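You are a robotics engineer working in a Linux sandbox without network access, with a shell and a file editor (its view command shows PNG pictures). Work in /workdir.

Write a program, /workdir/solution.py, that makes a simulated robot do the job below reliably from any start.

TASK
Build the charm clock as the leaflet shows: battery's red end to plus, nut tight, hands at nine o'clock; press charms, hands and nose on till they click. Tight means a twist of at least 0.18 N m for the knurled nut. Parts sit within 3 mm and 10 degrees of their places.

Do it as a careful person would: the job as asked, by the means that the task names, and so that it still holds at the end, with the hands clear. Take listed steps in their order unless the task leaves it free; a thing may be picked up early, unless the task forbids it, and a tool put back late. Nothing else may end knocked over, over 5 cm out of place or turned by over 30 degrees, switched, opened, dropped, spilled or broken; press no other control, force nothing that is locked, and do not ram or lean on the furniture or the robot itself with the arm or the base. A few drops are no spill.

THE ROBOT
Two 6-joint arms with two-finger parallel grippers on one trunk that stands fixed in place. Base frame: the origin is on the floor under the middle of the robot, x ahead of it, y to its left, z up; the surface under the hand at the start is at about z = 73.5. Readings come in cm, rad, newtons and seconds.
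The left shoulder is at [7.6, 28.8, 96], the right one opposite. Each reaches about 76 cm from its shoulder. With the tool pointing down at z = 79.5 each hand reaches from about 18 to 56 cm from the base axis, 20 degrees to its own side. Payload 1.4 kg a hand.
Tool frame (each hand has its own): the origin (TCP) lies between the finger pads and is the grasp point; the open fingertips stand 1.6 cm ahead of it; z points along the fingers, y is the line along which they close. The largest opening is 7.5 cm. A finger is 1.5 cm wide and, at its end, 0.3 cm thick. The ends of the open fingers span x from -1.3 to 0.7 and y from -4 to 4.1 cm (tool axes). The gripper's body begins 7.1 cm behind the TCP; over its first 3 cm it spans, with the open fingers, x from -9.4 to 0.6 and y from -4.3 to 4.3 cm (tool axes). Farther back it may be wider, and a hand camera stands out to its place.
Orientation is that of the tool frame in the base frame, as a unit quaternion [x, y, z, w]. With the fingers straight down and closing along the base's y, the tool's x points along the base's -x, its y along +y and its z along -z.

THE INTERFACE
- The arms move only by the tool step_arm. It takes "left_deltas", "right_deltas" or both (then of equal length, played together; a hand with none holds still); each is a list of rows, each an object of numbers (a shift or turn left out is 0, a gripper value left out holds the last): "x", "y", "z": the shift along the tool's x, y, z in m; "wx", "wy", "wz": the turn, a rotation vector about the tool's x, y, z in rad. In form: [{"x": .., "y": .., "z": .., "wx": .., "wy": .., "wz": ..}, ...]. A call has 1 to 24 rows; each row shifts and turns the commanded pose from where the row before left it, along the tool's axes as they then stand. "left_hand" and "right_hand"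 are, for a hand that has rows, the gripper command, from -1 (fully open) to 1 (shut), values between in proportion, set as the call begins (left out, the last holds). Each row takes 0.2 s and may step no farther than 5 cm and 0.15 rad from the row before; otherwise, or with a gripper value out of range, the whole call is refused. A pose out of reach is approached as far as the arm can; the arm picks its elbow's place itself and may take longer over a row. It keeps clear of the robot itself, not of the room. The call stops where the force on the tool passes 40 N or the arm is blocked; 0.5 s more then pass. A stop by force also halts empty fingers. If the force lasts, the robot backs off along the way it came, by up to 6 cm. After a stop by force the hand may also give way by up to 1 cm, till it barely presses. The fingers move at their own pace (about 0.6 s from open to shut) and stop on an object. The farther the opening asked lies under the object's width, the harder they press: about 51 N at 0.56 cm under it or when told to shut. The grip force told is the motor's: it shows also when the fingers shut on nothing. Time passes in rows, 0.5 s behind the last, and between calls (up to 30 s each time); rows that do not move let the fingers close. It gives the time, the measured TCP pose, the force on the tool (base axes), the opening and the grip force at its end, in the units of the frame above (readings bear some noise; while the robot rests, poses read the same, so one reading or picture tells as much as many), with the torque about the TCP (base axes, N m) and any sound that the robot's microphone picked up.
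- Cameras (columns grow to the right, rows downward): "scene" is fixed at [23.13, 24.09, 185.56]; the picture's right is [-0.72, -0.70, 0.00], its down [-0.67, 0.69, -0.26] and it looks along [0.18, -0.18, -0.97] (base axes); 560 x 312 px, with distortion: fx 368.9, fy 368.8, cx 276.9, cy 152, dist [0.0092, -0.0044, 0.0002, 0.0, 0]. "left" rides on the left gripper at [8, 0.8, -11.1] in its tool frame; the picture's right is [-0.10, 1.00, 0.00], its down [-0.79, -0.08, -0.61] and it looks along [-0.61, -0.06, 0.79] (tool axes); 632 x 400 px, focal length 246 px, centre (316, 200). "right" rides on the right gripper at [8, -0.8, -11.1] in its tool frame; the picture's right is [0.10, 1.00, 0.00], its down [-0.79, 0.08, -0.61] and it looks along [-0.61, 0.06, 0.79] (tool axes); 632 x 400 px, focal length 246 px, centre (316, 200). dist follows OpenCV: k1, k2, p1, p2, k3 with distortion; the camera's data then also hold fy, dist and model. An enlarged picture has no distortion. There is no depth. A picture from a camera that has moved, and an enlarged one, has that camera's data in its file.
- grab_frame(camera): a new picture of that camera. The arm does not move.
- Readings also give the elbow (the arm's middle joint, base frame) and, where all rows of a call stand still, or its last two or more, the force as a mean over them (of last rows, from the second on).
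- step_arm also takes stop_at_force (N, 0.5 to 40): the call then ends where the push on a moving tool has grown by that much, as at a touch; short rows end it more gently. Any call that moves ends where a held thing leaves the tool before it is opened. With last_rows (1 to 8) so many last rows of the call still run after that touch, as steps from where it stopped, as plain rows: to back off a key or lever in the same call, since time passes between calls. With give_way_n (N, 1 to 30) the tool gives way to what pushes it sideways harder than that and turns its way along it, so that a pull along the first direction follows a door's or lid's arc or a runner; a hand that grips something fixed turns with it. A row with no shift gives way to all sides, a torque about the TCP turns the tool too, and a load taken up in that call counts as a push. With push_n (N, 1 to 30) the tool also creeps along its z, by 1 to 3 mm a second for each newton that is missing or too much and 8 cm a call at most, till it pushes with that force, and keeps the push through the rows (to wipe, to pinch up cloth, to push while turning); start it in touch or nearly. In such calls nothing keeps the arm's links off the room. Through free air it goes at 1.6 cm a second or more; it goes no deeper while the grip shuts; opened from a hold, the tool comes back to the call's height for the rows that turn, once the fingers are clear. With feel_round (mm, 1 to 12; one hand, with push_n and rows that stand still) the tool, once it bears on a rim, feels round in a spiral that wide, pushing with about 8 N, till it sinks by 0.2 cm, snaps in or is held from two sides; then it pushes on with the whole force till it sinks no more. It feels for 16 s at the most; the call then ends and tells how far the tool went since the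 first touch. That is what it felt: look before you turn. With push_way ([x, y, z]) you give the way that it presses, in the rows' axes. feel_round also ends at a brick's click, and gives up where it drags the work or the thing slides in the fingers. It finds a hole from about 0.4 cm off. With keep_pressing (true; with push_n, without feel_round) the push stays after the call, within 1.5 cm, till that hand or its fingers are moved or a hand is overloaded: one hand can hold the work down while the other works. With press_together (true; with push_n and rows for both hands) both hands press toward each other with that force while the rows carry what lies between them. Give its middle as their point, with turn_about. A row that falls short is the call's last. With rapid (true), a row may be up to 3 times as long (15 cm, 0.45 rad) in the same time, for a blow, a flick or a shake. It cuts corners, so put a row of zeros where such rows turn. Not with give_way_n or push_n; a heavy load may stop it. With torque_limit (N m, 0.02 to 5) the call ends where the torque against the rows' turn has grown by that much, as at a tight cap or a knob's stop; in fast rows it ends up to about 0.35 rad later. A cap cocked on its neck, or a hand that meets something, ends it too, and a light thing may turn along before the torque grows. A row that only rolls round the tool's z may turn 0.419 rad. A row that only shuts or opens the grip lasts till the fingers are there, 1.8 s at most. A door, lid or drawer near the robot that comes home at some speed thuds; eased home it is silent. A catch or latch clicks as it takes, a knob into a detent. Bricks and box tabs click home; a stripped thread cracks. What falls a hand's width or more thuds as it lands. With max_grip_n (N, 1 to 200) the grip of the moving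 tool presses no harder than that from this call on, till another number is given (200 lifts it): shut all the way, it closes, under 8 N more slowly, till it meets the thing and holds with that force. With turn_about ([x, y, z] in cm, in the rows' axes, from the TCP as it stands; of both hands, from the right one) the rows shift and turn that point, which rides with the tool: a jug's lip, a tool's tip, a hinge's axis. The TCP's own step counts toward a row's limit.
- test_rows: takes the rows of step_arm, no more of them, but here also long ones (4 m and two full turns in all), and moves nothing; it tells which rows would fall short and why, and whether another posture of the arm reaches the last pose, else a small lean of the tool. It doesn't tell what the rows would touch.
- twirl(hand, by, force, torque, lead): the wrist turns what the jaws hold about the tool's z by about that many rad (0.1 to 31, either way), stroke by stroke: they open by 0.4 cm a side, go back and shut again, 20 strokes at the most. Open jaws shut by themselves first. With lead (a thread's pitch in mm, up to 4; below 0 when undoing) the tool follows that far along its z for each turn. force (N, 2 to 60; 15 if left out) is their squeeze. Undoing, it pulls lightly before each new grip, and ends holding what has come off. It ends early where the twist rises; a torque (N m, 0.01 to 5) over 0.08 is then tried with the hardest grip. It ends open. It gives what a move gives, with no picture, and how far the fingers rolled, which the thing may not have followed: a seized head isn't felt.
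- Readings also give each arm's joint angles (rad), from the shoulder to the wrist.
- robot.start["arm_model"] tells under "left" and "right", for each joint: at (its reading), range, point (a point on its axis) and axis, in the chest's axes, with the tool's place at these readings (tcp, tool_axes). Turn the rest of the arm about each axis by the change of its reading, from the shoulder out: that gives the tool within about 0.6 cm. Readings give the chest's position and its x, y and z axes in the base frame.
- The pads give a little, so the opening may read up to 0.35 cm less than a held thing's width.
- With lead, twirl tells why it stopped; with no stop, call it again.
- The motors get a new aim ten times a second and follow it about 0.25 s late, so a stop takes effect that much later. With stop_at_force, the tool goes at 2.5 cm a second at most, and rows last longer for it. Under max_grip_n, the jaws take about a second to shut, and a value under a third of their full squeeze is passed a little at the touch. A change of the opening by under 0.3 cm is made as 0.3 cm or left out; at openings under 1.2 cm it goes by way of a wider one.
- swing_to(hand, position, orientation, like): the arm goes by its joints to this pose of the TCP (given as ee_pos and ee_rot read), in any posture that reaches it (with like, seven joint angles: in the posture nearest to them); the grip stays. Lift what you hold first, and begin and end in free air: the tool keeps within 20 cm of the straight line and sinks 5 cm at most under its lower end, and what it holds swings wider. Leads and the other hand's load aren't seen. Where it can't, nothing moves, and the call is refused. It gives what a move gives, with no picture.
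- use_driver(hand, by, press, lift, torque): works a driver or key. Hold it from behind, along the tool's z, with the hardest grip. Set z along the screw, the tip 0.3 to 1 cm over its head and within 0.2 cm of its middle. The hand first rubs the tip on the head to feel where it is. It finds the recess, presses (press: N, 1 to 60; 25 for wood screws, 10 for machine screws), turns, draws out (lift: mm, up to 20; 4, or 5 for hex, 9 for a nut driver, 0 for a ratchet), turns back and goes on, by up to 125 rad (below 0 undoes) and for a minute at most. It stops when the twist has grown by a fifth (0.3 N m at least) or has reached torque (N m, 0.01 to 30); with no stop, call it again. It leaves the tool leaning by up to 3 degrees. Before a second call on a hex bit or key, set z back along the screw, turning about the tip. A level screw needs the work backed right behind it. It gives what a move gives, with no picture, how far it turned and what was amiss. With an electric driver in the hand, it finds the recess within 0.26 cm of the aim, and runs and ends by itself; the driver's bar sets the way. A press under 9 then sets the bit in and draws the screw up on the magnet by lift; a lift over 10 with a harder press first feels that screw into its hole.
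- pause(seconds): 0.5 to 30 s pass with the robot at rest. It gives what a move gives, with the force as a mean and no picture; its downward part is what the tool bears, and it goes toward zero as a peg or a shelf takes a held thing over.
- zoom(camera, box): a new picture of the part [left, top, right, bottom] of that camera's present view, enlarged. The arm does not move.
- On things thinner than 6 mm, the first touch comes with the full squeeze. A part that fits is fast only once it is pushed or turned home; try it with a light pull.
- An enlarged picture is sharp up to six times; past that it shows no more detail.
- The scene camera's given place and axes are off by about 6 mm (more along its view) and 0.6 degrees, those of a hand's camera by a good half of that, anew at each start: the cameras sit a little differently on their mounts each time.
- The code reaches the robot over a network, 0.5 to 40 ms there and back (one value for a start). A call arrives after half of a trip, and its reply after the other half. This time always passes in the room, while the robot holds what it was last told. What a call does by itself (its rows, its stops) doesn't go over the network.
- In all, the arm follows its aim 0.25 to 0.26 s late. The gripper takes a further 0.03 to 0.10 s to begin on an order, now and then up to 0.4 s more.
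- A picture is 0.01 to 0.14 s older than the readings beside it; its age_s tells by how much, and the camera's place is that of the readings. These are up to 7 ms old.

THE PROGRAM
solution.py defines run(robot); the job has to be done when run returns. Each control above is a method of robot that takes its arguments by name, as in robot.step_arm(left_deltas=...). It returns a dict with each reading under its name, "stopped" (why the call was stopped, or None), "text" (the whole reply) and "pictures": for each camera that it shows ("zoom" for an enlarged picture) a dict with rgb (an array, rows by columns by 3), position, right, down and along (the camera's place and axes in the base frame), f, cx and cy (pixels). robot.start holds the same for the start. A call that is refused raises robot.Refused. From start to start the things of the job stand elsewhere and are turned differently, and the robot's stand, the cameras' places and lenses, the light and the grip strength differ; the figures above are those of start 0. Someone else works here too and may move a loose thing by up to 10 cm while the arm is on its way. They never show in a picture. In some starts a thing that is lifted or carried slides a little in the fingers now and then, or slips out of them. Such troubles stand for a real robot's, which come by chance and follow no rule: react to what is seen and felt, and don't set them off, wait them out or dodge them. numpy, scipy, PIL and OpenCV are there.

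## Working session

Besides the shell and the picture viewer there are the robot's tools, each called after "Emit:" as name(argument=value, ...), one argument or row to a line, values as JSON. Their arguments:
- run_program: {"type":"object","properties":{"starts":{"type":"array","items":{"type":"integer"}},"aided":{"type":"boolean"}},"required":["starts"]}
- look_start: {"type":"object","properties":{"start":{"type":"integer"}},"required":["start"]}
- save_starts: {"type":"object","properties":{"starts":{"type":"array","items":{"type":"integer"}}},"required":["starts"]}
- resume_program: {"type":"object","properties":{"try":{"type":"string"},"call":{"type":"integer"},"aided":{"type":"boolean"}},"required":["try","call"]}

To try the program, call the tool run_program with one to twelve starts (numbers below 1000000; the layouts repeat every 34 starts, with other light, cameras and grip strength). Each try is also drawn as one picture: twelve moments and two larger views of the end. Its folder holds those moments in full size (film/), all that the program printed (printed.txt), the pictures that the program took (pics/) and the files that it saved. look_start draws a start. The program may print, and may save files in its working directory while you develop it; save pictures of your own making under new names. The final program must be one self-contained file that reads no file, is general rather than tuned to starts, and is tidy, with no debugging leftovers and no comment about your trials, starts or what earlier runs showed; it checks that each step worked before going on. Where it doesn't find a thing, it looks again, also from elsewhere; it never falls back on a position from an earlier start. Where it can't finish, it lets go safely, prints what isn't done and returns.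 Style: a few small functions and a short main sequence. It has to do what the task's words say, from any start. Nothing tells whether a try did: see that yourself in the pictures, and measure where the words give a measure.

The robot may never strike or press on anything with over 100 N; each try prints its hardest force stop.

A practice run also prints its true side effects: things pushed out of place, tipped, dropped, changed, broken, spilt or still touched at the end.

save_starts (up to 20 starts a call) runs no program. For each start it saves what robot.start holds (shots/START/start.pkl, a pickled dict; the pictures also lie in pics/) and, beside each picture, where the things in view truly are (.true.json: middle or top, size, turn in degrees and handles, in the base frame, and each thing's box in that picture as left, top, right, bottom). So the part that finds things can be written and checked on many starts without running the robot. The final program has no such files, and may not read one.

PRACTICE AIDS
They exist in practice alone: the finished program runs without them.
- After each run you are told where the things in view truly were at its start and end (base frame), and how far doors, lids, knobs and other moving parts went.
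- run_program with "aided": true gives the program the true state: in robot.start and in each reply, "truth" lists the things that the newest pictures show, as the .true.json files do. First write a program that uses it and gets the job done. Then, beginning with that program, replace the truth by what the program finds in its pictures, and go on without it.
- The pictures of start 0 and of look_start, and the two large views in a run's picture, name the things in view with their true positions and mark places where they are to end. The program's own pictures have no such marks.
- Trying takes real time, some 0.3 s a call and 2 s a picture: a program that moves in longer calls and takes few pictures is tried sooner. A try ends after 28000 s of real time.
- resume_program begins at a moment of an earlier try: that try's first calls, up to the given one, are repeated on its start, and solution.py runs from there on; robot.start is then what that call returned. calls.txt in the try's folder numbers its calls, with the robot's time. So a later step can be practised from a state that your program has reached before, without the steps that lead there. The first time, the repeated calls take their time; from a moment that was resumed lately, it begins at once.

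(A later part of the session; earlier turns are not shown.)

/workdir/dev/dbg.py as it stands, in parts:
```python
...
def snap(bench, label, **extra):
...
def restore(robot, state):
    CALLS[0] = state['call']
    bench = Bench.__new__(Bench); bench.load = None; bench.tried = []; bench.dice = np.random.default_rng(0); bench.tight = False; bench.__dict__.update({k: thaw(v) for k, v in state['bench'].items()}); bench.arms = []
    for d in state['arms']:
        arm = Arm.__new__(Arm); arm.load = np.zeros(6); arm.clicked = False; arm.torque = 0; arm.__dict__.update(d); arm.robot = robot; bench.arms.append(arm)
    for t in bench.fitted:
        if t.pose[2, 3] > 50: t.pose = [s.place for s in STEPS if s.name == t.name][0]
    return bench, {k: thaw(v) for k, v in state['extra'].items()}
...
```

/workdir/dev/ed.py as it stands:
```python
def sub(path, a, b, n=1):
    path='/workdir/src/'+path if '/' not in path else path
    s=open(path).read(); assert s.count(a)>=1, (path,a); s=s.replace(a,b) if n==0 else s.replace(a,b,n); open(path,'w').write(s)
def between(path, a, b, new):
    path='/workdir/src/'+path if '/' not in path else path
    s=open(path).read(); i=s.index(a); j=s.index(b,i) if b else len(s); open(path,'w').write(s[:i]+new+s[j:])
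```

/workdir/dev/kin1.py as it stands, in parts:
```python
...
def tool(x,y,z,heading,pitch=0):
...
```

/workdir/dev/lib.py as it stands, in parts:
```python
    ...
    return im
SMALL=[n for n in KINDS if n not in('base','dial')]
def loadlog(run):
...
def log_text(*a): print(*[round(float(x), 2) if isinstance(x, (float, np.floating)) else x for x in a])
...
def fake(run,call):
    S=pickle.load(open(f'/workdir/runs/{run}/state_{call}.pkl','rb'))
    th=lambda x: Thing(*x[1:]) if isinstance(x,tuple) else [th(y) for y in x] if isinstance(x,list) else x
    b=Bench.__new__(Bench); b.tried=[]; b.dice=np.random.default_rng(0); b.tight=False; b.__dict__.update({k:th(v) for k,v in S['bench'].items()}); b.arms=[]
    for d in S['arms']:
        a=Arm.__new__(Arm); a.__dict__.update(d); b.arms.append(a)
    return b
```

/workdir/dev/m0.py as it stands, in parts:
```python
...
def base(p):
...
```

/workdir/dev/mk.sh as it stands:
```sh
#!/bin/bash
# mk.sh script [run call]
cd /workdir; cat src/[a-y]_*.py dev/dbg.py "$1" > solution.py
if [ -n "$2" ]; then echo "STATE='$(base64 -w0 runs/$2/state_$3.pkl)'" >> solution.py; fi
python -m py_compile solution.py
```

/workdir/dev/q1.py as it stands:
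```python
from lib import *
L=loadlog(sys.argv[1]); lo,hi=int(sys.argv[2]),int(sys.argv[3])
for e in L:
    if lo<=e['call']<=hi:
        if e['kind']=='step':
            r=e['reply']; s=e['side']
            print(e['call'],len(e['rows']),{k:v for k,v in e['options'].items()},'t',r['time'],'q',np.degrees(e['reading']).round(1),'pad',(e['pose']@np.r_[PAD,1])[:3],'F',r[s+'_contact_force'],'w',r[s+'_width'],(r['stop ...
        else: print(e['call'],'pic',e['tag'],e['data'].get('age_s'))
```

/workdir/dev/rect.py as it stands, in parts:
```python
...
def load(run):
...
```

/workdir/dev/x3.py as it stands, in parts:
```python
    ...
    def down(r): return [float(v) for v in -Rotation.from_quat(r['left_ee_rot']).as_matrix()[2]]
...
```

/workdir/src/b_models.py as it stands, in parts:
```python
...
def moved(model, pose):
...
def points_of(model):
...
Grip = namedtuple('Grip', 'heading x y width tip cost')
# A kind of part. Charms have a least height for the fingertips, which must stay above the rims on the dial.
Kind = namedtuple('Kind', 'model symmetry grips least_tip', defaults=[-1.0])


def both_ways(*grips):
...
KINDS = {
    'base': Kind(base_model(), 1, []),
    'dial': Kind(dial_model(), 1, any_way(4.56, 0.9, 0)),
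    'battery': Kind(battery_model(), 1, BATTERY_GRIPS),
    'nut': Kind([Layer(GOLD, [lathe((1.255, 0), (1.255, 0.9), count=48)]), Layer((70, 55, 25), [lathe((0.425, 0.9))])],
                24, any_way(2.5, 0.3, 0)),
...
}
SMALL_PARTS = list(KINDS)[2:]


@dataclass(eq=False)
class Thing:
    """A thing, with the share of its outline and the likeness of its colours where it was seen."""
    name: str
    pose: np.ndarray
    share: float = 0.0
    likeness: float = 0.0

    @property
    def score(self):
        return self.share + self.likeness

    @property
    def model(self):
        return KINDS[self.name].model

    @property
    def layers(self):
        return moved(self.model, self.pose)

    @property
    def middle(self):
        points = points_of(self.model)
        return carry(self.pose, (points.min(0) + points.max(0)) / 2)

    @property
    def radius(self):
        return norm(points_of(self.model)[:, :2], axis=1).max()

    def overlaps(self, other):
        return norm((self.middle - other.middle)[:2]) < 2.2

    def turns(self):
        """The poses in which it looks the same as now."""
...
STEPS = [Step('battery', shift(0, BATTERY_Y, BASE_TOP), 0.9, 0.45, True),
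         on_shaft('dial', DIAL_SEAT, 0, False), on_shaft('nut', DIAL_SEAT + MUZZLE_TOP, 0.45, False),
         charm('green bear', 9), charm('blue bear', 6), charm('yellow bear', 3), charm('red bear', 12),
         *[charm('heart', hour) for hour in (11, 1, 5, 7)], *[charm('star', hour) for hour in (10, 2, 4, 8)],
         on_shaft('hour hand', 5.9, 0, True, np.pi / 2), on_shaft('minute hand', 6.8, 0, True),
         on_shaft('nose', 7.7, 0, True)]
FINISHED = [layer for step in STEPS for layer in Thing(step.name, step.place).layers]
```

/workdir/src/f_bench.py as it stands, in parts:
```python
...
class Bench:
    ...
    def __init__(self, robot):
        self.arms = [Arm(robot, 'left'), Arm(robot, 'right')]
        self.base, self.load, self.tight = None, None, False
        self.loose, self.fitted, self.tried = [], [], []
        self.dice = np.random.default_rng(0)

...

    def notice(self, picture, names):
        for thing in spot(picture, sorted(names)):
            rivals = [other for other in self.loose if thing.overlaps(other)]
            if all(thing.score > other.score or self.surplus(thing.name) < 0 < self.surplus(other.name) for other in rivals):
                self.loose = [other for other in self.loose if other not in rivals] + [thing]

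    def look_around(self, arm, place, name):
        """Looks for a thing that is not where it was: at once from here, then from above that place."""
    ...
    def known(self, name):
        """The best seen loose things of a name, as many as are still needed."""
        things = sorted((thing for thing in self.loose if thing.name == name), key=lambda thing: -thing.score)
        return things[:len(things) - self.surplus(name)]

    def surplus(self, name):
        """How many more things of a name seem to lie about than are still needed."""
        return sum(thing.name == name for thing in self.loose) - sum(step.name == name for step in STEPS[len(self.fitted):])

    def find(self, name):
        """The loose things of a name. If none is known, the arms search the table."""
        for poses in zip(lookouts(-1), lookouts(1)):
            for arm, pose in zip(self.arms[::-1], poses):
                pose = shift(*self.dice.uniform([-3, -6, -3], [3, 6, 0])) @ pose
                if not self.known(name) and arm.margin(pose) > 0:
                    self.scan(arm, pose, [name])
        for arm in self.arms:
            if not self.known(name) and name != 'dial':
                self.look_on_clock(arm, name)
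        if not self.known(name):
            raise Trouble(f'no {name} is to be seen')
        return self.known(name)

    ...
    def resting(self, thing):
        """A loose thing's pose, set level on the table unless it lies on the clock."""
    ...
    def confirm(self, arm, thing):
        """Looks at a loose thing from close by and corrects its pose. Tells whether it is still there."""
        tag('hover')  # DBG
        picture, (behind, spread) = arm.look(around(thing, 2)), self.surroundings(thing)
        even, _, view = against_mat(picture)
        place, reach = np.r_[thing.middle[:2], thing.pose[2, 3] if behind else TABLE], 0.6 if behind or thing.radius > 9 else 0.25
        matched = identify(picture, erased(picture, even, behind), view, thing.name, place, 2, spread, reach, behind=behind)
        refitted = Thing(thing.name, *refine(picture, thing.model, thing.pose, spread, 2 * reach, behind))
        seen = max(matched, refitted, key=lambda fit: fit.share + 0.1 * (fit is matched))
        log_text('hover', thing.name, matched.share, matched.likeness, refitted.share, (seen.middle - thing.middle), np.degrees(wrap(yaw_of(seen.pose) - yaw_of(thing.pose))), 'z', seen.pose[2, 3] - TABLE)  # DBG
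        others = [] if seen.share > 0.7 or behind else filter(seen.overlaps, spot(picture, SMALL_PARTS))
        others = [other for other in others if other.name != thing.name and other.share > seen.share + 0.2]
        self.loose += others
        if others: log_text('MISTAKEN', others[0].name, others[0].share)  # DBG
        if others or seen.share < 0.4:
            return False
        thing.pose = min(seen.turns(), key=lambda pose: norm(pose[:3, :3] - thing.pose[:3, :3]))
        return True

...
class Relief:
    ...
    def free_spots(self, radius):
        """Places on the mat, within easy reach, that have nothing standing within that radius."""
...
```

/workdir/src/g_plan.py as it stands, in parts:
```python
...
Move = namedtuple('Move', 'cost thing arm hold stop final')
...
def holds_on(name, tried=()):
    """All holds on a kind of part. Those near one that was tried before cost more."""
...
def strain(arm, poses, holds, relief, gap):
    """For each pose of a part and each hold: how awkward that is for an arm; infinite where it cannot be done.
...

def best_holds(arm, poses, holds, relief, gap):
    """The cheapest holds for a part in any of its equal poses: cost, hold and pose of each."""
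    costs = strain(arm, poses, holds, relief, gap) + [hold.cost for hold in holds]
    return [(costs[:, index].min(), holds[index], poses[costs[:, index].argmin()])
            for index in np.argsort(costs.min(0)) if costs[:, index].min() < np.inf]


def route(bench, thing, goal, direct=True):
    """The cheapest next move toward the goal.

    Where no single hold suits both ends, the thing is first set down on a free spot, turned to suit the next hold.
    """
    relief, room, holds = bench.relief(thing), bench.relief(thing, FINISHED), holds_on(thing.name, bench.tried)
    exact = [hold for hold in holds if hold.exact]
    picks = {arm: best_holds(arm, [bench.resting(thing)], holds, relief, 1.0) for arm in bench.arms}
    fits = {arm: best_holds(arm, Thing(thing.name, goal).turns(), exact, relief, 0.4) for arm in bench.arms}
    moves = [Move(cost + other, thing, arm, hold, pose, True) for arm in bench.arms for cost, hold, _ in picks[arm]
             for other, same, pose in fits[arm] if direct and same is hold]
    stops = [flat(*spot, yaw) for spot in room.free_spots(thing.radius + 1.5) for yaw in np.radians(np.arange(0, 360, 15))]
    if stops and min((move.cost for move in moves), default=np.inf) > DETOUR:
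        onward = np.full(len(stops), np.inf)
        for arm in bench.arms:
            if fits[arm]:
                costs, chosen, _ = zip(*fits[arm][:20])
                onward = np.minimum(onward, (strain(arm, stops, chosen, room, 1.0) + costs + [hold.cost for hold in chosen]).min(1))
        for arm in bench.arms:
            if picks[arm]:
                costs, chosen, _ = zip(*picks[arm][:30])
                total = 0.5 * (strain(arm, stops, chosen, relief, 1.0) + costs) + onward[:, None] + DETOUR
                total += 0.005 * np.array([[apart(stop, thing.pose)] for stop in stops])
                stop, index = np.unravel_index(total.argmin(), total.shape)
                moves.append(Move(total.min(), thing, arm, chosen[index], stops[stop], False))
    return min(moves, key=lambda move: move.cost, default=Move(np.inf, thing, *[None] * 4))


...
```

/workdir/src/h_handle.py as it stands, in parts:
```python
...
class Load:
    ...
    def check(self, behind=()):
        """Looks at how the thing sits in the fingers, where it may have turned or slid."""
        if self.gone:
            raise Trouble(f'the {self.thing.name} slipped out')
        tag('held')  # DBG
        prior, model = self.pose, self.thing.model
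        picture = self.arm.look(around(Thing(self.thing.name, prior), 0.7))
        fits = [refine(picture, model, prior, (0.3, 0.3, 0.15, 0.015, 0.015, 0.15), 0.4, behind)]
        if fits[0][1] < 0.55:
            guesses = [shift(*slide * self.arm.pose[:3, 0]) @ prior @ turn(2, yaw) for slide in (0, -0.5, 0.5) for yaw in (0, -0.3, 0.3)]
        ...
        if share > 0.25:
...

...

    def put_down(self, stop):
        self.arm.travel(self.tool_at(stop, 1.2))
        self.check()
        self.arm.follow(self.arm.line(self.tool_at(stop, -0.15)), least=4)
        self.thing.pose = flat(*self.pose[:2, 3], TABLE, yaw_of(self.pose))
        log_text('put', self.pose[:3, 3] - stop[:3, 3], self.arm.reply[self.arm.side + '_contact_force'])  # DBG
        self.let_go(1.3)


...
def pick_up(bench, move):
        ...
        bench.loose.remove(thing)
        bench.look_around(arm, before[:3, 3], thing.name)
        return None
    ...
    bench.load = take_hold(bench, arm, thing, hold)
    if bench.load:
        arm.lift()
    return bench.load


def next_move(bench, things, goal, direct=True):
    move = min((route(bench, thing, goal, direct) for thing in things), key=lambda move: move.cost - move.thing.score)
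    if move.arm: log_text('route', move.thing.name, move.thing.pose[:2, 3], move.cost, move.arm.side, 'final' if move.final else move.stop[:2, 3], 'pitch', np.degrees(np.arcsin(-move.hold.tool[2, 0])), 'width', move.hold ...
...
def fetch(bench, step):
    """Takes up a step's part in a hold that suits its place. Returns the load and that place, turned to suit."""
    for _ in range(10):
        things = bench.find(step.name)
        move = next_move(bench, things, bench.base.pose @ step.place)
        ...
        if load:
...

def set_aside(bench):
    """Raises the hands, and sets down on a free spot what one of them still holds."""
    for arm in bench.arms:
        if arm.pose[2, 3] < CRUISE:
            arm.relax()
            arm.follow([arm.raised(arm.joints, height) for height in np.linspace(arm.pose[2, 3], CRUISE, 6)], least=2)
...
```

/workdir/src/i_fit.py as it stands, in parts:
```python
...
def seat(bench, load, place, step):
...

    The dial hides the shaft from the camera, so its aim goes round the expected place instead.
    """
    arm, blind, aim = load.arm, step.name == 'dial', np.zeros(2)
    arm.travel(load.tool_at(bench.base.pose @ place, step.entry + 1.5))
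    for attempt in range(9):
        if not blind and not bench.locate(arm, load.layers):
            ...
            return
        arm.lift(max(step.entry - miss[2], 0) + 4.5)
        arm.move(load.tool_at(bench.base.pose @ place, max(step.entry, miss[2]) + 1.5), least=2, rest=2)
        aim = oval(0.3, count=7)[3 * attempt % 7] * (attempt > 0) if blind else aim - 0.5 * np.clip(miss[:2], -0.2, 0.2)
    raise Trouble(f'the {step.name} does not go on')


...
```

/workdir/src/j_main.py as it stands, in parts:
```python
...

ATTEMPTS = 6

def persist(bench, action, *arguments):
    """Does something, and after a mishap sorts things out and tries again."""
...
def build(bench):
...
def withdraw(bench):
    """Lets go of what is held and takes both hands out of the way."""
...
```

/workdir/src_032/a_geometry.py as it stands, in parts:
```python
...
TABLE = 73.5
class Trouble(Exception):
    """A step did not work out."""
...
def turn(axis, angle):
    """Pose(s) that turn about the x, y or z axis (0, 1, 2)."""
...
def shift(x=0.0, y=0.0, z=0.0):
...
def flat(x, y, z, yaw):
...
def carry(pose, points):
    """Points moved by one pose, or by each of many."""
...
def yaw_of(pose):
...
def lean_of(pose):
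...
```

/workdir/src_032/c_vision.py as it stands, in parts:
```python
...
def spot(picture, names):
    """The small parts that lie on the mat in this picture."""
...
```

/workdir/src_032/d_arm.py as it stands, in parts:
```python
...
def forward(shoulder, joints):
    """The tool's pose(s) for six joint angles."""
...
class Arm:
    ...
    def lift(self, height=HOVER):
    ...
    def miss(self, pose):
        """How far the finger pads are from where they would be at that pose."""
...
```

```bash
cd /workdir; cat dev/n4.py; grep -l "left the tool" runs/*/text.txt | while read f; do echo -n "$f: "; grep -E "STEP|left the tool|route" $f | awk '/route/{n++; last=$3" "$4} /left the tool/{printf "[%s carry#%d %s] ", $1, n, last}'; echo; done; ls runs | wc -l; grep -c "DONE" runs/*/text.txt | grep -c ":1"
```

```text
from lib import *
for run in sorted(glob.glob('/workdir/runs/0[23][0-9]_start*')):
    try: T=open(run+'/text.txt').read().split('\n')
    except: continue
    ev=[int(l[1:l.index(']')]) for l in T if ('>>' in l and 'left the tool' in l) or 'slipped out' in l]
    if not ev: continue
    L=loadlog(run.split('/')[-1]); byc={e['call']:e for e in L}
    for c in ev:
        step=[l.split(None,3)[-1] for l in T if 'STEP' in l and int(l[1:l.index(']')])<=c]
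        route=(["route ? ["]+[l for l in T if '] route' in l and int(l[1:l.index(']')])<=c])[-1]
        name=route.split('route ')[1].split(' [')[0]
        e=byc[c]; p=byc.get(c-1)
        if not e['truth']: print(run[-12:],c,name,'unaided'); continue
        old={(t['name'],tuple(t['centre'])) for t in p['truth']}
        new=[(t['name'][:12],t['centre'],t['yaw'],t['tilt']) for k in (c+3,) if k in byc for t in byc[k]['truth'] if (t['name'],tuple(t['centre'])) not in old and name.split()[0] in t['name']]
        print(run[-12:],c,name,'rows',len(e.get('rows',[])),(e['reply']['stopped'] or '')[:18] if 'reply' in e else '','from',(p['pose']@np.r_[PAD,1])[:3],'to',(e['pose']@np.r_[PAD,1])[:3],new)
runs/018_start2/text.txt: [[328] carry#0 ] 
runs/024_start2/text.txt: [[354] carry#0 ] [[355] carry#0 ] 
runs/028_start0/text.txt: [[137] carry#3 dial [49.96] [[137] carry#3 dial [49.96] 
runs/028_start1/text.txt: [[119] carry#3 battery [32.07] [[119] carry#3 battery [32.07] 
runs/031_start10/text.txt: [[109] carry#3 battery [64.2] [[109] carry#3 battery [64.2] 
runs/031_start12/text.txt: [[142] carry#3 dial [33.47] [[142] carry#3 dial [33.47] [[795] carry#22 star [] 
runs/031_start5/text.txt: [[672] carry#16 heart [] 
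runs/031_start9/text.txt: [[1221] carry#25 star [] [[1327] carry#31 star [] 
runs/032_start16/text.txt: [[197] carry#5 nut [20.46] [[197] carry#5 nut [20.46] [[755] carry#19 star [] [[755] carry#19 star [] 
runs/032_start17/text.txt: [[166] carry#4 battery [31.94] [[166] carry#4 battery [31.94] 
72
18
```

```bash
cd /workdir; sed -n '/STEP 11 star/,/STEP 12 star/p' runs/032_start16/text.txt | cut -c1-190 | head -50; cd dev; python q1.py 032_start16 748 760 | cut -c1-250
```

```text
[729] STEP 11 star
[729] route star [ 39.64 -16.82] 0.97 left final pitch 24.0 width 2.85
[734] hover star 1.0 0.4 1.0 [ 0.01 -0.3   0.15] 0.76 z 0.15
[737]    round 0.96 by reading [-0.04  0.03 -0.  ] seen [0.07 0.04 0.01]
[740] gripped 2.74 2.85 [ 0.08  0.26 -0.14] 48.4
[741] held star [0.93] [-0.01 -0.31  0.21 -0.53 -0.01 -0.72] 2.74
[741]    grasp error [ 0.    0.31 -0.19] tips 0.37
[744] route star [ 39.55 -17.13] 1.01 left final pitch 24.0 width 2.85
[746] hover star 0.99 0.38 0.99 [ 0.2  -0.03  0.07] -0.79 z 0.21
[749]    round 0.98 by reading [-0.07 -0.01  0.04] seen [-0.13 -0.09  0.1 ]
[752] gripped 2.72 2.85 [ 0.04 -0.13  0.07] 47.0
[753] held star [0.96] [ 0.04 -0.16  0.06 -0.04  0.06  6.55] 2.72
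[753]    grasp error [0.03 0.12 0.04] tips 0.6
[755]    >> stopped in row 5 (left hand): the held thing left the tool; the commanded pose is now the measured one
[755] TROUBLE the left arm met something: stopped in row 5 (left hand): the held thing left the tool; the commanded pose is now the measured one
[762] clock 0.9 [ 0.07  0.14 -0.08 -0.19 -0.26  0.02] z -0.02
[762] route star [ 36.41 -26.25] 1.09 right [ 34. -12.] pitch 0.0 width 2.85
[765] hover star 0.87 0.34 0.87 [0.31 0.02 0.05] 0.17 z 0.07
[768]    round 0.77 by reading [-0.08 -0.   -0.  ] seen [ 0.01  0.01 -0.01]
[771] gripped 2.74 2.85 [ 0.16 -0.02  0.03] 47.7
[772] held star [0.79] [-0.05 -0.03 -0.   -0.37  0.08 -1.17] 2.74
[772]    grasp error [ 0.06  0.04 -0.01] tips 0.55
[775] held star [0.77] [ 0.04  0.01 -0.08 -0.07 -0.02 -0.47] 2.74
[776] put [ 0.   -0.25 -0.1 ] [1.3, -0.5, 4.8]
[779] route star [ 34.   -12.25] 0.02 left final pitch 0.0 width 2.85
[783] hover star 0.96 0.34 0.96 [-0.01  0.01  0.2 ] 0.57 z 0.2
[786]    round 0.89 by reading [-0.16  0.08 -0.02] seen [-0.15  0.07 -0.01]
[789] gripped 2.74 2.85 [-0.24  0.28 -0.19] 49.4
[790] held star [0.75] [-0.02 -0.01  0.23 -0.07  0.12 -2.46] 2.74
[790]    grasp error [-0.09  0.01 -0.25] tips 0.31
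[793] route star [ 33.99 -12.23] 0.02 left final pitch 0.0 width 2.85
[795] hover star 0.92 0.37 0.91 [-0.16  0.33 -0.02] -2.36 z 0.17
[798]    round 0.89 by reading [-0.01 -0.03  0.07] seen [-0.06 -0.08  0.05]
[801] gripped 2.74 2.85 [ 0.11 -0.31  0.16] 49.6
[802] held star [0.88] [ 0.05  0.   -0.07  0.08  0.11  2.04] 2.74
[802]    grasp error [-0.12  0.04  0.12] tips 0.68
[806] clock 0.87 [-0.04  0.05 -0.05  0.12  0.28 -0.06] z -0.07
[807] held star [0.6] [-0.04  0.03 -0.1   0.04 -0.06  0.2 ] 2.74
[808]    near [-1.4 -0.8  6.2 -0.3  0.2  0.2] F [-0.7, -0.7, 0.5] 
[809]    down [ 0.3  0.3  1.7 -0.3 -0.2  0. ] F [1.1, 0.3, 3.4] 
[810]    down [ 0.3  0.4  1.5 -0.3 -0.2 -0.1] F [1.2, 1.0, 4.9] 
[811]    down [ 0.3  0.4  1.5 -0.3 -0.2  0. ] F [0.4, -0.7, 5.9] 
[812]    touch [ 0.2 -0.2  0.8 -0.2 -0.   0. ] F [-0.6, 0.7, 8.3] 
[813] clock 0.88 [-0.07  0.01 -0.13 -0.06  0.19  0.2 ] z -0.2
[813]    MISS star left aim [0. 0.] miss [-0.08 -0.94  1.94] tips 0.79
[814]    press 8 [-1.2, 0.1, 11.3] False
[815]    press 16 [-0.6, 0.9, 17.2] True
[820] clock 0.86 [ 0.08 -0.06  0.25 -0.04 -0.11 -0.18] z 0.04
[821] truth [([49.8, 17.2, 77.8], [77.2, 78.3], -19.0, 0)] [49.67 16.88 77.24] -91.14
[821] SNAP star
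748 7 {} t 1460.7 q [-53.7  66.6  51.1  36.6  -7.6 -11.3] pad [ 39.52 -16.73  74.85] F [-0.8, 0.6, 1.4] w 4.25  ["left joints allow a turn about the tool's z of: [1.745, -2.269]"]
749 pic round 0.028
750 3 {} t 1462.0 q [-53.7  66.7  51.1  36.3  -7.5 -11.3] pad [ 39.62 -16.82  74.82] F [0.1, 0.0, 0.2] w 4.25  ["left joints allow a turn about the tool's z of: [1.745, -2.269]"]
751 3 {'max_grip_n': 6, 'left_hand': 1.0} t 1464.1 q [-53.7  66.7  51.1  36.3  -7.4 -11.4] pad [ 39.64 -16.79  74.8 ] F [-1.8, 1.6, 1.1] w 2.77  ["left joints allow a turn about the tool's z of: [1.745, -2.269]"]
752 3 {'max_grip_n': 200, 'left_hand': 1.0} t 1465.2 q [-53.7  66.6  51.2  36.2  -7.3 -11.4] pad [ 39.69 -16.77  74.82] F [0.2, 0.2, -0.9] w 2.72  ["left joints allow a turn about the tool's z of: [1.745, -2.269]"]
753 pic held 0.045
754 8 {} t 1467.5 q [-53.7  63.9  48.4  42.   -7.3 -11.6] pad [ 39.59 -16.7   78.33] F [0.1, 0.1, -1.6] w 2.72  ["left joints allow a turn about the tool's z of: [1.745, -2.269]"]
755 19 {} t 1469.5 q [-49.6  61.   37.4  57.8  -8.8 -20.3] pad [ 42.29 -13.41  85.52] F [1.3, -0.4, 0.5] w 0.0 stopped in row 5 (left hand): the held t ["left joints allow a turn about the tool's z of: [1.745, -2.443]"]
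756 pic held 0.019
757 7 {'left_hand': -1.0} t 1471.9 q [-45.7  40.9  59.2  62.2  -7.6 -18.1] pad [39.35 -4.75 91.62] F [1.1, -0.9, 0.4] w 7.49  ["left joints allow a turn about the tool's z of: [1.745, -2.443]"]
758 pic around 0.044
759 17 {'left_hand': -1.0} t 1476.4 q [-30.1  -4.7 137.8   5.7 -24.4 -37. ] pad [34.46  8.17 88.24] F [1.4, 0.0, 0.0] w 7.49  ["left joints allow a turn about the tool's z of: [1.396, -2.793]"]
760 pic around 0.031
```

```bash
cd /workdir; python - <<'E'
import glob,re,collections
st=collections.defaultdict(list)
for f in sorted(glob.glob('runs/032_start*/text.txt')):
    n=0;m=0;name=None
    for l in open(f):
        if 'MISS' in l: name=l.split('MISS ')[1].split(' left')[0].split(' right')[0]; m+=1
        if 'press 22' in l and 'False' in l: n+=1
        if ('SNAP' in l or 'TROUBLE' in l) and name:
            st[name.split()[-1]].append((m,n,'T' if 'TROUBLE' in l else '',f.split('/')[1][9:])); n=m=0; name=None
for k,v in st.items(): print(k,len(v),'first-try',sum(x[0]==1 for x in v),[x for x in v if x[0]>2 or x[1]])
E
```

```text
battery 12 first-try 12 []
dial 12 first-try 8 [(5, 0, '', '3')]
nut 12 first-try 11 []
bear 48 first-try 35 [(3, 0, '', '14'), (9, 0, 'T', '15'), (9, 4, 'T', '15'), (3, 0, '', '16'), (4, 0, '', '17'), (3, 0, '', '2')]
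heart 46 first-try 30 [(9, 4, 'T', '14'), (3, 0, '', '14'), (3, 0, '', '15'), (2, 1, '', '16'), (4, 1, '', '17'), (2, 1, 'T', '18'), (3, 0, '', '4')]
star 47 first-try 31 [(9, 7, 'T', '16'), (9, 4, 'T', '16'), (9, 6, 'T', '16'), (9, 4, 'T', '16'), (9, 5, 'T', '16'), (9, 5, 'T', '16'), (5, 1, '', '17'), (4, 0, '', '18'), (3, 0, '', '19')]
hand 19 first-try 13 [(3, 0, '', '14'), (4, 0, '', '15')]
nose 9 first-try 6 [(3, 2, '', '18'), (2, 1, '', '8')]
```

```bash
cd /workdir; cp -r src src_033pre; cat > /tmp/e4.py <<'E'
import sys; sys.path.insert(0,'/workdir/dev')
from ed import *
sub('b_models.py',"""Kind = namedtuple('Kind', 'model symmetry grips least_tip', defaults=[-1.0])
""","""# A fallen part is a kind of its own, with its stance and the kind that it becomes when it is tipped forward.
Kind = namedtuple('Kind', 'model symmetry grips least_tip stance tips_to', defaults=[-1.0, np.eye(4), None])
""")
sub('b_models.py',"""SMALL_PARTS = list(KINDS)[2:]

""",'''SMALL_PARTS = list(KINDS)[2:]


def fallen_kind(part, rotation, heading, symmetry, tips_to):
    """The kind for a part that lies turned by this rotation, and is to be tipped toward that heading."""
    body = KINDS[part].model[:1]
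    stance = rotation @ shift(z=-points_of(body)[:, 2].max() / 2)
    points = carry(stance, points_of(body))
    low, high = points.min(0), points.max(0)
    (x, y, _), (width, depth, _) = (low + high) / 2, high - low
    grips = [Grip(np.radians(heading), x, min(high[1] - 0.9, 0), width, 0.4, 0)]
    grips += both_ways(Grip(90, x, 0, width, 0.4, 3), Grip(0, x, y, depth, 0.4, 3))
    stance = shift(z=-low[2]) @ stance
    return Kind(moved(body, stance), symmetry, grips, stance=stance, tips_to=tips_to)


def fallen_kinds(part, *sides):
    """The ways in which a dropped part may lie: on its edge with one of these sides (degrees round it) down, or face down."""
    kinds = {f'{part}, on side {side}': fallen_kind(part, turn(0, np.pi / 2) @ turn(2, np.radians(-90 - side)), 90,
                                                   2 if side % 180 == 90 and part != 'nose' else 1, part) for side in sides}
    if part != 'nut':
        kinds[f'{part}, face down'] = fallen_kind(part, turn(1, np.pi), sides[0], KINDS[part].symmetry, next(iter(kinds)))
    return kinds


for fallen in [('nut', 90), ('nose', 90), ('star', 270), ('heart', 90, 225, 315),
               *[(name, 90, 270, 0, 180) for name in SMALL_PARTS if 'bear' in name]]:
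    KINDS.update(fallen_kinds(*fallen))


def part_of(name):
    return name.split(',')[0]

''')
sub('b_models.py',"""    @property
    def score(self):
        return self.share + self.likeness
""","""    @property
    def part(self):
        return part_of(self.name)

    @property
    def fallen(self):
        return self.name != self.part

    @property
    def score(self):
        return self.share + self.likeness - 0.1 * self.fallen
""")
sub('f_bench.py',"        self.loose, self.fitted, self.tried = [], [], []\n","        self.loose, self.fitted, self.tried, self.upset = [], [], [], set()\n")
sub('f_bench.py',"""    def notice(self, picture, names):
        for thing in spot(picture, sorted(names)):
            rivals = [other for other in self.loose if thing.overlaps(other)]
            if all(thing.score > other.score or self.surplus(thing.name) < 0 < self.surplus(other.name) for other in rivals):
""",'''    def kinds(self, names):
        """The kinds to look for. After a mishap, a part may lie any way up."""
        return [kind for kind in KINDS if kind in names or part_of(kind) in self.upset.intersection(names)]

    def notice(self, picture, names):
        for thing in spot(picture, self.kinds(names)):
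            rivals = [other for other in self.loose if thing.overlaps(other)]
            if all(thing.score > other.score or self.surplus(thing.part) < 0 < self.surplus(other.part) for other in rivals):
''')
sub('f_bench.py',"(thing for thing in self.loose if thing.name == name), key","(thing for thing in self.loose if thing.part == name), key")
sub('f_bench.py',"sum(thing.name == name for thing in self.loose)","sum(thing.part == name for thing in self.loose)")
sub('f_bench.py',"""        if not self.known(name):
            raise Trouble(f'no {name}""","""        if not self.known(name):
            self.upset.add(name)
            raise Trouble(f'no {name}""")
sub('f_bench.py',"spot(picture, SMALL_PARTS))","spot(picture, self.kinds(SMALL_PARTS)))")
# planning
sub('g_plan.py','''def best_holds(arm, poses, holds, relief, gap):
    """The cheapest holds for a part in any of its equal poses: cost, hold and pose of each."""
    costs = strain(arm, poses, holds, relief, gap) + [hold.cost for hold in holds]
''','''def best_holds(arm, poses, holds, relief, gap, extra=0):
    """The cheapest holds for a part in any of its equal poses: cost, hold and pose of each."""
    costs = strain(arm, poses, holds, relief, gap) + [hold.cost for hold in holds] + extra
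''')
between('g_plan.py',"def route(","    if stops and min(",'''def tipping_holds(arm, thing, stops, holds, relief):
    """The cheapest holds for tipping a fallen thing by nearly a quarter turn, over a stop where that can be done again."""
    tip = turn(0, -1.4 * np.sin(KINDS[thing.name].grips[0].heading))
    tip = shift(z=0.2 - carry(tip, points_of(thing.model))[:, 2].min()) @ tip
    return best_holds(arm, stops @ tip, holds, relief, 1.0, strain(arm, stops, holds, relief, 1.0)) if stops else []


def route(bench, thing, goal, direct=True):
    """The cheapest next move toward the goal, or for a fallen thing toward lying upright.

    Where no single hold suits both ends, the thing is first set down on a free spot, turned to suit the next hold.
    """
    relief, room, holds = bench.relief(thing), bench.relief(thing, FINISHED), holds_on(thing.name, bench.tried)
    exact = [hold for hold in holds if hold.exact]
    stops = [flat(*spot, yaw) for spot in room.free_spots(thing.radius + 1.5) for yaw in np.radians(np.arange(0, 360, 15))]
    picks = {arm: best_holds(arm, [bench.resting(thing)], holds, relief, 1.0) for arm in bench.arms}
    fits = {arm: tipping_holds(arm, thing, stops, exact, relief) if thing.fallen
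            else best_holds(arm, Thing(thing.name, goal).turns(), exact, relief, 0.4) for arm in bench.arms}
    moves = [Move(cost + other, thing, arm, hold, pose, not thing.fallen) for arm in bench.arms for cost, hold, _ in picks[arm]
             for other, same, pose in fits[arm] if direct and same is hold]
''')
sub('h_handle.py',"f'the {self.thing.name} slipped out'","f'the {self.thing.part} slipped out'")
sub('h_handle.py',"""    def put_down(self, stop):
""",'''    def put_down(self, stop):
        """Sets the thing down on the table. From a tipped stop it settles into its next stance."""
''')
sub('h_handle.py',"""        self.thing.pose = flat(*self.pose[:2, 3], TABLE, yaw_of(self.pose))
""","""        pose, kind = self.pose, KINDS[self.thing.name]
        if self.thing.fallen and lean_of(stop) > 1:
            self.thing.name, pose = kind.tips_to, pose @ kind.stance @ inv(KINDS[kind.tips_to].stance)
        self.thing.pose = flat(*pose[:2, 3], TABLE, yaw_of(pose))
""")
sub('h_handle.py',"bench.look_around(arm, before[:3, 3], thing.name)","bench.look_around(arm, before[:3, 3], thing.part)")
sub('h_handle.py',"""    for _ in range(10):
        things = bench.find""","""    for _ in range(14):
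        things = bench.find""")
sub('h_handle.py',"""    set_aside(bench)
    load, bench.load = bench.load, None
    if load:
        name, place, count = load.thing.name, load.pose[:3, 3], len(bench.known(load.thing.name))
""","""    if bench.load:
        bench.upset.add(bench.load.thing.part)
    set_aside(bench)
    load, bench.load = bench.load, None
    if load:
        name, place, count = load.thing.part, load.pose[:3, 3], len(bench.known(load.thing.part))
""")
sub('i_fit.py',"""    The dial hides the shaft from the camera, so its aim goes round the expected place instead.
    \"\"\"
    arm, blind, aim = load.arm, step.name == 'dial', np.zeros(2)
""","""    The dial hides the shaft from the camera, so its aim goes round the expected place instead.
    A part that has had a mishap and will not click is taken to be face down, which may look just the same.
    \"\"\"
    arm, blind, aim, refusals = load.arm, step.name == 'dial', np.zeros(2), 0
""")
sub('i_fit.py',"""        arm.lift(max(step.entry - miss[2], 0) + 4.5)
""","""        arm.lift(max(step.entry - miss[2], 0) + 4.5)
        refusals += entered
        if refusals == 3:
            break
""")
sub('i_fit.py',"""    raise Trouble(f'the {step.name} does not go on')
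""","""    if refusals and f'{step.name}, face down' in bench.kinds([step.name]):
        load.thing.name += ', face down'
    raise Trouble(f'the {step.name} does not go on')
""")
sub('j_main.py',"ATTEMPTS = 6","ATTEMPTS = 8")
sub('/workdir/dev/dbg.py',"bench.tight = False; ","bench.tight = False; bench.upset = set(); ")
sub('/workdir/dev/lib.py',"b.tight=False; ","b.tight=False; b.upset=set(); ")
sub('/workdir/dev/lib.py',"SMALL=[n for n in KINDS if n not in('base','dial')]","SMALL=SMALL_PARTS")
E
python /tmp/e4.py; cd dev; cat > o1.py <<'E'
from lib import *
for n,k in KINDS.items():
    if k.tips_to: P=points_of(k.model); print(n,'->',k.tips_to,k.symmetry,P.min(0),P.max(0),np.array(k.grips[0]))
b=fake('032_start16',821)
t=[t for t in b.loose if t.name=='star' and t.pose[1,3]<-20][0]; print(t.pose[:2,3])
t.name='star, face down'
for i in range(5):
    t0=time.time(); m=next_move(b,[t],b.base.pose@STEPS[12].place); print(time.time()-t0, np.degrees(lean_of(m.stop)), 'end pitch',np.degrees(np.arcsin(-(m.stop@m.hold.tool)[2,0])))
    if m.final: break
    pose,kind=m.stop,KINDS[t.name]
    if lean_of(m.stop)>1: t.name,pose=kind.tips_to,pose@kind.stance@inv(KINDS[kind.tips_to].stance); print('lean after',np.degrees(lean_of(pose)),pose[2,3])
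    t.pose=flat(*pose[:2,3],TABLE,yaw_of(pose))
E
python o1.py
```

```text
nut, on side 90 -> nut 2 [-1.25 -0.45  0.  ] [1.25 0.45 2.51] [ 1.57  0.   -0.45  2.51  0.4   0.  ]
nose, on side 90 -> nose 1 [-0.89 -0.67  0.  ] [0.89 0.67 1.78] [ 1.57  0.   -0.23  1.78  0.4   0.  ]
nose, face down -> nose, on side 90 24 [-0.89 -0.89  0.  ] [0.89 0.89 1.34] [ 1.57 -0.   -0.01  1.78  0.4   0.  ]
star, on side 270 -> star 2 [-1.43 -0.54  0.  ] [1.43 0.54 2.72] [ 1.57 -0.   -0.36  2.86  0.4   0.  ]
star, face down -> star, on side 270 5 [-1.43 -1.22  0.  ] [1.43 1.5  1.09] [4.71 0.   0.   2.86 0.4  0.  ]
heart, on side 90 -> heart 2 [-1.4  -0.56  0.  ] [1.4  0.56 2.38] [ 1.57  0.   -0.34  2.8   0.4   0.  ]
heart, on side 225 -> heart 1 [-1.5  -0.56  0.  ] [1.01 0.56 2.51] [ 1.57 -0.24 -0.34  2.51  0.4   0.  ]
heart, on side 315 -> heart 1 [-1.01 -0.56  0.  ] [1.5  0.56 2.51] [ 1.57  0.24 -0.34  2.51  0.4   0.  ]
heart, face down -> heart, on side 90 1 [-1.4  -1.27  0.  ] [1.4  1.1  1.11] [1.57 0.   0.   2.8  0.4  0.  ]
green bear, on side 90 -> green bear 2 [-1.61 -0.56  0.  ] [1.61 0.56 2.61] [ 1.57  0.   -0.34  3.23  0.4   0.  ]
green bear, on side 270 -> green bear 2 [-1.61 -0.56  0.  ] [1.61 0.56 2.61] [ 1.57  0.   -0.34  3.23  0.4   0.  ]
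green bear, on side 0 -> green bear 1 [-1.22 -0.56  0.  ] [1.39 0.56 3.23] [ 1.57  0.08 -0.34  2.61  0.4   0.  ]
green bear, on side 180 -> green bear 1 [-1.39 -0.56  0.  ] [1.22 0.56 3.23] [ 1.57 -0.08 -0.34  2.61  0.4   0.  ]
green bear, face down -> green bear, on side 90 1 [-1.61 -1.22  0.  ] [1.62 1.39 1.11] [1.57 0.   0.   3.23 0.4  0.  ]
blue bear, on side 90 -> blue bear 2 [-1.61 -0.56  0.  ] [1.61 0.56 2.61] [ 1.57  0.   -0.34  3.23  0.4   0.  ]
blue bear, on side 270 -> blue bear 2 [-1.61 -0.56  0.  ] [1.61 0.56 2.61] [ 1.57  0.   -0.34  3.23  0.4   0.  ]
blue bear, on side 0 -> blue bear 1 [-1.22 -0.56  0.  ] [1.39 0.56 3.23] [ 1.57  0.08 -0.34  2.61  0.4   0.  ]
blue bear, on side 180 -> blue bear 1 [-1.39 -0.56  0.  ] [1.22 0.56 3.23] [ 1.57 -0.08 -0.34  2.61  0.4   0.  ]
blue bear, face down -> blue bear, on side 90 1 [-1.61 -1.22  0.  ] [1.62 1.39 1.11] [1.57 0.   0.   3.23 0.4  0.  ]
yellow bear, on side 90 -> yellow bear 2 [-1.61 -0.56  0.  ] [1.61 0.56 2.61] [ 1.57  0.   -0.34  3.23  0.4   0.  ]
yellow bear, on side 270 -> yellow bear 2 [-1.61 -0.56  0.  ] [1.61 0.56 2.61] [ 1.57  0.   -0.34  3.23  0.4   0.  ]
yellow bear, on side 0 -> yellow bear 1 [-1.22 -0.56  0.  ] [1.39 0.56 3.23] [ 1.57  0.08 -0.34  2.61  0.4   0.  ]
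yellow bear, on side 180 -> yellow bear 1 [-1.39 -0.56  0.  ] [1.22 0.56 3.23] [ 1.57 -0.08 -0.34  2.61  0.4   0.  ]
yellow bear, face down -> yellow bear, on side 90 1 [-1.61 -1.22  0.  ] [1.62 1.39 1.11] [1.57 0.   0.   3.23 0.4  0.  ]
red bear, on side 90 -> red bear 2 [-1.61 -0.56  0.  ] [1.61 0.56 2.61] [ 1.57  0.   -0.34  3.23  0.4   0.  ]
red bear, on side 270 -> red bear 2 [-1.61 -0.56  0.  ] [1.61 0.56 2.61] [ 1.57  0.   -0.34  3.23  0.4   0.  ]
red bear, on side 0 -> red bear 1 [-1.22 -0.56  0.  ] [1.39 0.56 3.23] [ 1.57  0.08 -0.34  2.61  0.4   0.  ]
red bear, on side 180 -> red bear 1 [-1.39 -0.56  0.  ] [1.22 0.56 3.23] [ 1.57 -0.08 -0.34  2.61  0.4   0.  ]
red bear, face down -> red bear, on side 90 1 [-1.61 -1.22  0.  ] [1.62 1.39 1.11] [1.57 0.   0.   3.23 0.4  0.  ]
[ 45.54 -22.44]
route star, face down [ 45.54 -22.44] 2.37 right [28. -8.] pitch 36.0 width 2.86
0.6934471130371094 80.21409131831524 end pitch -44.214091318315226
lean after 9.785908681684765 73.77521046073336
route star, on side 270 [27.63 -7.36] 2.01 right [28. -8.] pitch 36.0 width 2.86
0.7758560180664062 80.21409131831524 end pitch -44.214091318315226
lean after 9.785908681684765 73.89836699344609
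route star [27.35 -6.88] 0.21 left final pitch 0.0 width 2.85
0.5539953708648682 0.2964261347022269 end pitch 0.2912671944543577
```

```bash
cd /workdir; python - <<'E'
import sys; sys.path.insert(0,'/workdir/dev')
from ed import *
sub('g_plan.py',"""    return best_holds(arm, stops @ tip, holds, relief, 1.0, strain(arm, stops, holds, relief, 1.0)) if stops else []
""","""    leaning = [hold for hold in holds if hold.tool[2, 0] < -0.7]
    return best_holds(arm, stops @ tip, leaning, relief, 1.0, strain(arm, stops, leaning, relief, 1.0)) if stops else []
""")
E
cd dev; python o1.py | tail -9
cat > x14.py <<'E'


def resume(bench):
    for step in STEPS[len(bench.fitted):][:2]:
        log_text('STEP', len(bench.fitted), step.name)
        persist(bench, fit, step)
        snap(bench, step.name)
    log_text('DONE'); print('DONE')


def main(bench,extra):
    bench.upset.add('star')
    try:
        build(bench)
    finally:
        withdraw(bench)
E
cd ..; dev/mk.sh dev/x14.py 032_start16 821
```

```text
[ 45.54 -22.44]
route star, face down [ 45.54 -22.44] 3.82 left [28. 10.] pitch 48.0 width 2.86
0.3700079917907715 80.21409131831524 end pitch -32.214091318315226
lean after 9.785908681684765 73.77521046073336
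route star, on side 270 [27.81  9.28] 3.72 left [28. 10.] pitch 48.0 width 2.86
0.5043659210205078 80.21409131831524 end pitch -32.214091318315226
lean after 9.785908681684765 73.89836699344609
route star [27.66  8.75] 0.21 left final pitch 0.0 width 2.85
0.3882131576538086 0.2964261347022269 end pitch 0.2912671944543577
```

Emit:
resume_program(
  try="032_start16",
  call=821,
  aided=true,
)

```text
start 16: the program ran to its end; ended at 1904 s after 200 calls; force stops 0; side effects: none; picture: runs/033_start16/film.png
truly, at the start (base frame, cm): bear face dial middle [32.4, 37.7, 74.3], turned 89.0 degrees; clock battery middle [55.9, 26.4, 74.2], turned -109.0 degrees; knurled nut middle [63.5, -1.0, 73.9], turned -119.0 degrees; red bear charm middle [29.6, -10.3, 74.0], turned 101.0 degrees; pink heart charm middle [32.1, 3.7, 74.0], turned -102.0 degrees; gold star charm middle [50.7, -10.1, 74.0], turned 43.0 degrees; yellow bear charm middle [29.0, -20.3, 74.0], turned 91.0 degrees; gold star charm middle [36.4, -25.8, 74.0], turned 116.0 degrees; pink heart charm middle [51.0, -17.8, 74.0], turned -93.0 degrees; blue bear charm middle [37.7, -10.5, 74.0], turned 79.0 degrees; pink heart charm middle [45.0, -15.7, 74.0], turned -93.0 degrees; gold star charm middle [39.7, -16.8, 74.0], turned 21.0 degrees; green bear charm middle [49.9, -3.3, 74.0], turned -94.0 degrees; gold star charm middle [51.6, -32.8, 74.0], turned 177.0 degrees; pink heart charm middle [44.0, -8.9, 74.0], turned -113.0 degrees; hour hand middle [64.8, -9.9, 73.9], turned -93.0 degrees
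truly, at the end (base frame, cm): bear face dial middle [45.5, 9.9, 77.4], turned -91.0 degrees; knurled nut middle [45.5, 9.8, 78.7], turned 166.0 degrees; red bear charm middle [53.8, 9.7, 77.8], turned -91.0 degrees; pink heart charm middle [52.5, 5.6, 77.8], turned -91.0 degrees; gold star charm middle [41.0, 2.9, 77.8], turned 53.0 degrees; yellow bear charm middle [45.4, 1.6, 77.8], turned -91.0 degrees; gold star charm middle [49.8, 17.1, 77.8], turned -19.0 degrees; pink heart charm middle [38.1, 5.9, 77.8], turned -92.0 degrees; blue bear charm middle [37.2, 10.1, 77.8], turned -92.0 degrees; pink heart charm middle [38.3, 14.2, 77.8], turned -92.0 degrees; gold star charm middle [30.4, 2.6, 74.0], turned -153.0 degrees; green bear charm middle [45.7, 18.2, 77.8], turned -91.0 degrees; gold star charm middle [49.3, 2.5, 77.8], turned 124.0 degrees; pink heart charm middle [52.6, 13.9, 77.8], turned -91.0 degrees; hour hand middle [64.8, -9.9, 73.9], turned -93.0 degrees; minute hand middle [63.8, -18.9, 73.9], turned 17.0 degrees
DONE
```

```bash
cd /workdir; cut -c1-200 runs/033_start16/text.txt | grep -v -E "down \[|near \[|clock " | head -120
```

```text
[821] STEP 12 star
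[821] route star [ 45.54 -22.44] 0.53 right final pitch 18.0 width 2.85
[824] hover star 0.94 0.56 0.95 [0.21 0.06 0.08] -0.46 z 0.09
[827]    round 0.98 by reading [-0.23 -0.05 -0.1 ] seen [-0.19 -0.06 -0.05]
[830] gripped 2.74 2.85 [ 0.   -0.17  0.  ] 49.5
[831] held star [0.98] [-0.18  0.06 -0.04  0.02  0.16  0.88] 2.74
[831]    grasp error [ 0.01  0.   -0.01] tips 0.59
[835] held star [0.78] [ 0.2  -0.05 -0.19  0.25  0.02  0.23] 2.74
[839]    touch [ 0.9 -0.  -1.4 -0.3 -0.1 -0.2] F [1.9, 1.2, 6.4] 
[840]    MISS star right aim [0. 0.] miss [ 0.9   0.32 -0.57] tips 0.78
[841]    press 8 [0.7, 0.3, 10.9] False
[842]    press 16 [1.1, -0.2, 16.1] False
[843]    press 22 [-1.0, -2.2, 21.6] False
[848] held star [0.84] [-0.04  0.03  0.06  0.35  0.02 -0.33] 2.74
[852]    touch [-1.5  0.2  1.2 -0.2  0.1 -0.1] F [0.6, -0.5, 9.2] 
[853]    MISS star right aim [-0.45 -0.16] miss [-1.28 -1.01  2.58] tips 0.71
[854]    press 8 [-1.6, -0.9, 11.9] False
[855]    press 16 [0.7, 0.7, 19.5] False
[856]    press 22 [1.2, 0.4, 24.8] False
[861] held star [0.68] [ 0.1  -0.04  0.04  0.33 -0.01  0.15] 2.74
[866]    touch [-0.2 -0.2 -0.1 -0.2 -0.1 -0. ] F [-1.2, 0.4, 8.4] 
[867]    MISS star right aim [0.19 0.34] miss [ 0.16 -0.57  1.67] tips 0.67
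[868]    press 8 [-2.9, -1.4, 11.8] False
[869]    press 16 [-0.2, 0.9, 19.2] False
[870]    press 22 [-1.2, 0.3, 23.5] False
[872] TROUBLE the star does not go on
[877] put [ 0.15  0.05 -0.16] [-1.1, -2.3, 3.5]
[884] route star [ 51.65 -33.44] 0.6 right final pitch 18.0 width 2.85
[888] hover star 0.9 0.48 0.89 [0.24 0.2  0.19] -0.13 z 0.17
[891]    round 0.86 by reading [-0.29 -0.07 -0.16] seen [-0.3  -0.05 -0.14]
[895]    round 0.86 by reading [0.11 0.08 0.02] seen [0.22 0.04 0.06]
[898] gripped 2.52 2.85 [ 0.08 -0.01  0.1 ] 45.7
[899] held star [0.72] [  0.03  -0.26  -0.05   0.04  -0.04 -15.88] 2.52
[899]    grasp error [0.04 0.22 0.1 ] tips 0.7
[903] held star [0.71] [ 0.02  0.03 -0.    0.1  -0.37 -0.17] 2.52
[909]    touch [-2.6 -2.6  1.4 -0.7  0.6 -0.1] F [-1.1, -0.7, 7.4] 
[910]    MISS star right aim [0. 0.] miss [-2.48 -2.32  3.08] tips 0.71
[915] held star [0.69] [ 0.04  0.05 -0.05 -0.16 -0.4  -1.01] 2.52
[918]    touch [-0.9  2.  -1.3  0.2  0.2  0.3] F [-1.8, -1.0, 6.2] 
[919]    MISS star right aim [1. 1.] miss [0.57 1.93 0.01] tips 0.76
[924] held star [0.75] [ 0.03  0.06 -0.06 -0.26 -0.29 -0.95] 2.52
[927]    touch [ 1.  -1.1 -0.  -0.   0.2  0.3] F [-1.4, -0.9, 2.9] 
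[928]    MISS star right aim [0.71 0.04] miss [ 0.73 -0.93  0.93] tips 0.82
[929]    press 8 [1.3, 1.0, 9.4] False
[930]    press 16 [-0.5, 1.0, 15.1] False
[931]    press 22 [-1.4, 0.2, 20.4] False
[936] held star [0.73] [ 0.01 -0.01  0.02 -0.13 -0.31 -0.34] 2.52
[940]    touch [ 2.1  2.8  0.2  0.6 -0.3 -0. ] F [1.7, 1.6, 3.5] 
[941]    MISS star right aim [0.35 0.5 ] miss [3.34 2.49 1.66] tips 0.8
[946] held star [0.82] [-0.01 -0.05  0.05 -0.23 -0.24 -0.08] 2.52
[951]    touch [-0.3  0.6 -1.6  0.   0.1  0. ] F [-0.6, -0.1, 7.4] 
[952]    MISS star right aim [-0.65 -0.5 ] miss [ 0.78  1.9  -0.2 ] tips 0.75
[957] held star [0.84] [ 0.   -0.    0.01 -0.22 -0.09 -0.53] 2.52
[960]    touch [-0.5 -2.4 -0.2  0.1  0.1  0. ] F [-1.7, -0.7, 6.1] 
[961]    MISS star right aim [-1.04 -1.45] miss [-0.59 -1.38  2.26] tips 0.74
[962]    press 8 [-0.7, -1.1, 10.6] False
[963]    press 16 [-0.7, -1.2, 18.0] False
[964]    press 22 [-1.1, -1.1, 23.2] False
[969] held star [0.91] [-0.01 -0.04  0.06 -0.19  0.59 -0.63] 2.5
[973]    touch [-1.7 -2.7  0.4 -0.2  0.1  0.1] F [0.6, -1.3, 10.5] 
[974]    MISS star right aim [-0.75 -0.76] miss [-2.08 -1.66  2.3 ] tips 0.67
[979] held star [0.88] [ 0.    0.03 -0.01 -0.25  0.49 -0.26] 2.5
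[982]    touch [-0.5  1.4 -0.8  0.3  0.   0.3] F [-1.0, 0.1, 6.3] 
[983]    MISS star right aim [0.25 0.07] miss [0.6  1.76 0.18] tips 0.68
[984]    press 8 [-1.6, -1.9, 9.9] False
[985]    press 16 [0.7, 0.9, 18.7] True
[991] truth [([49.3, 2.6, 77.8], [77.2, 78.3], 124.0, 0)] [49.4   2.6  77.24] -18.97
[991] SNAP star
[991] STEP 13 star
[991] route star [ 50.73 -10.12] 0.02 right final pitch 0.0 width 2.85
[994] hover star 0.85 0.56 0.86 [ 0.14 -0.28 -0.01] 0.65 z 0.03
[997]    round 0.83 by reading [-0.07 -0.08 -0.11] seen [-0.06 -0.11 -0.05]
[1000] gripped 2.74 2.85 [-0.32 -0.2  -0.12] 48.6
[1001] held star [0.79] [ 0.01 -0.17  0.11 -0.26  0.14  2.49] 2.74
[1001]    grasp error [ 0.02  0.13 -0.16] tips 0.44
[1005] held star [0.59] [ 0.03 -0.06 -0.07 -0.11 -0.16 -0.03] 2.74
[1009]    touch [ 0.5  0.7  0.9  0.3 -0.   0.2] F [1.9, 0.7, 8.8] 
[1010]    MISS star right aim [0. 0.] miss [0.19 0.79 1.47] tips 0.51
[1011]    press 8 [-0.3, 0.0, 11.5] False
[1012]    press 16 [0.9, 1.2, 18.6] True
[1018] truth [([41.0, 2.9, 77.8], [77.2, 78.3], 53.0, 0)] [41.04  2.59 77.14] 53.18
[1018] SNAP star
[1018] DONE
```

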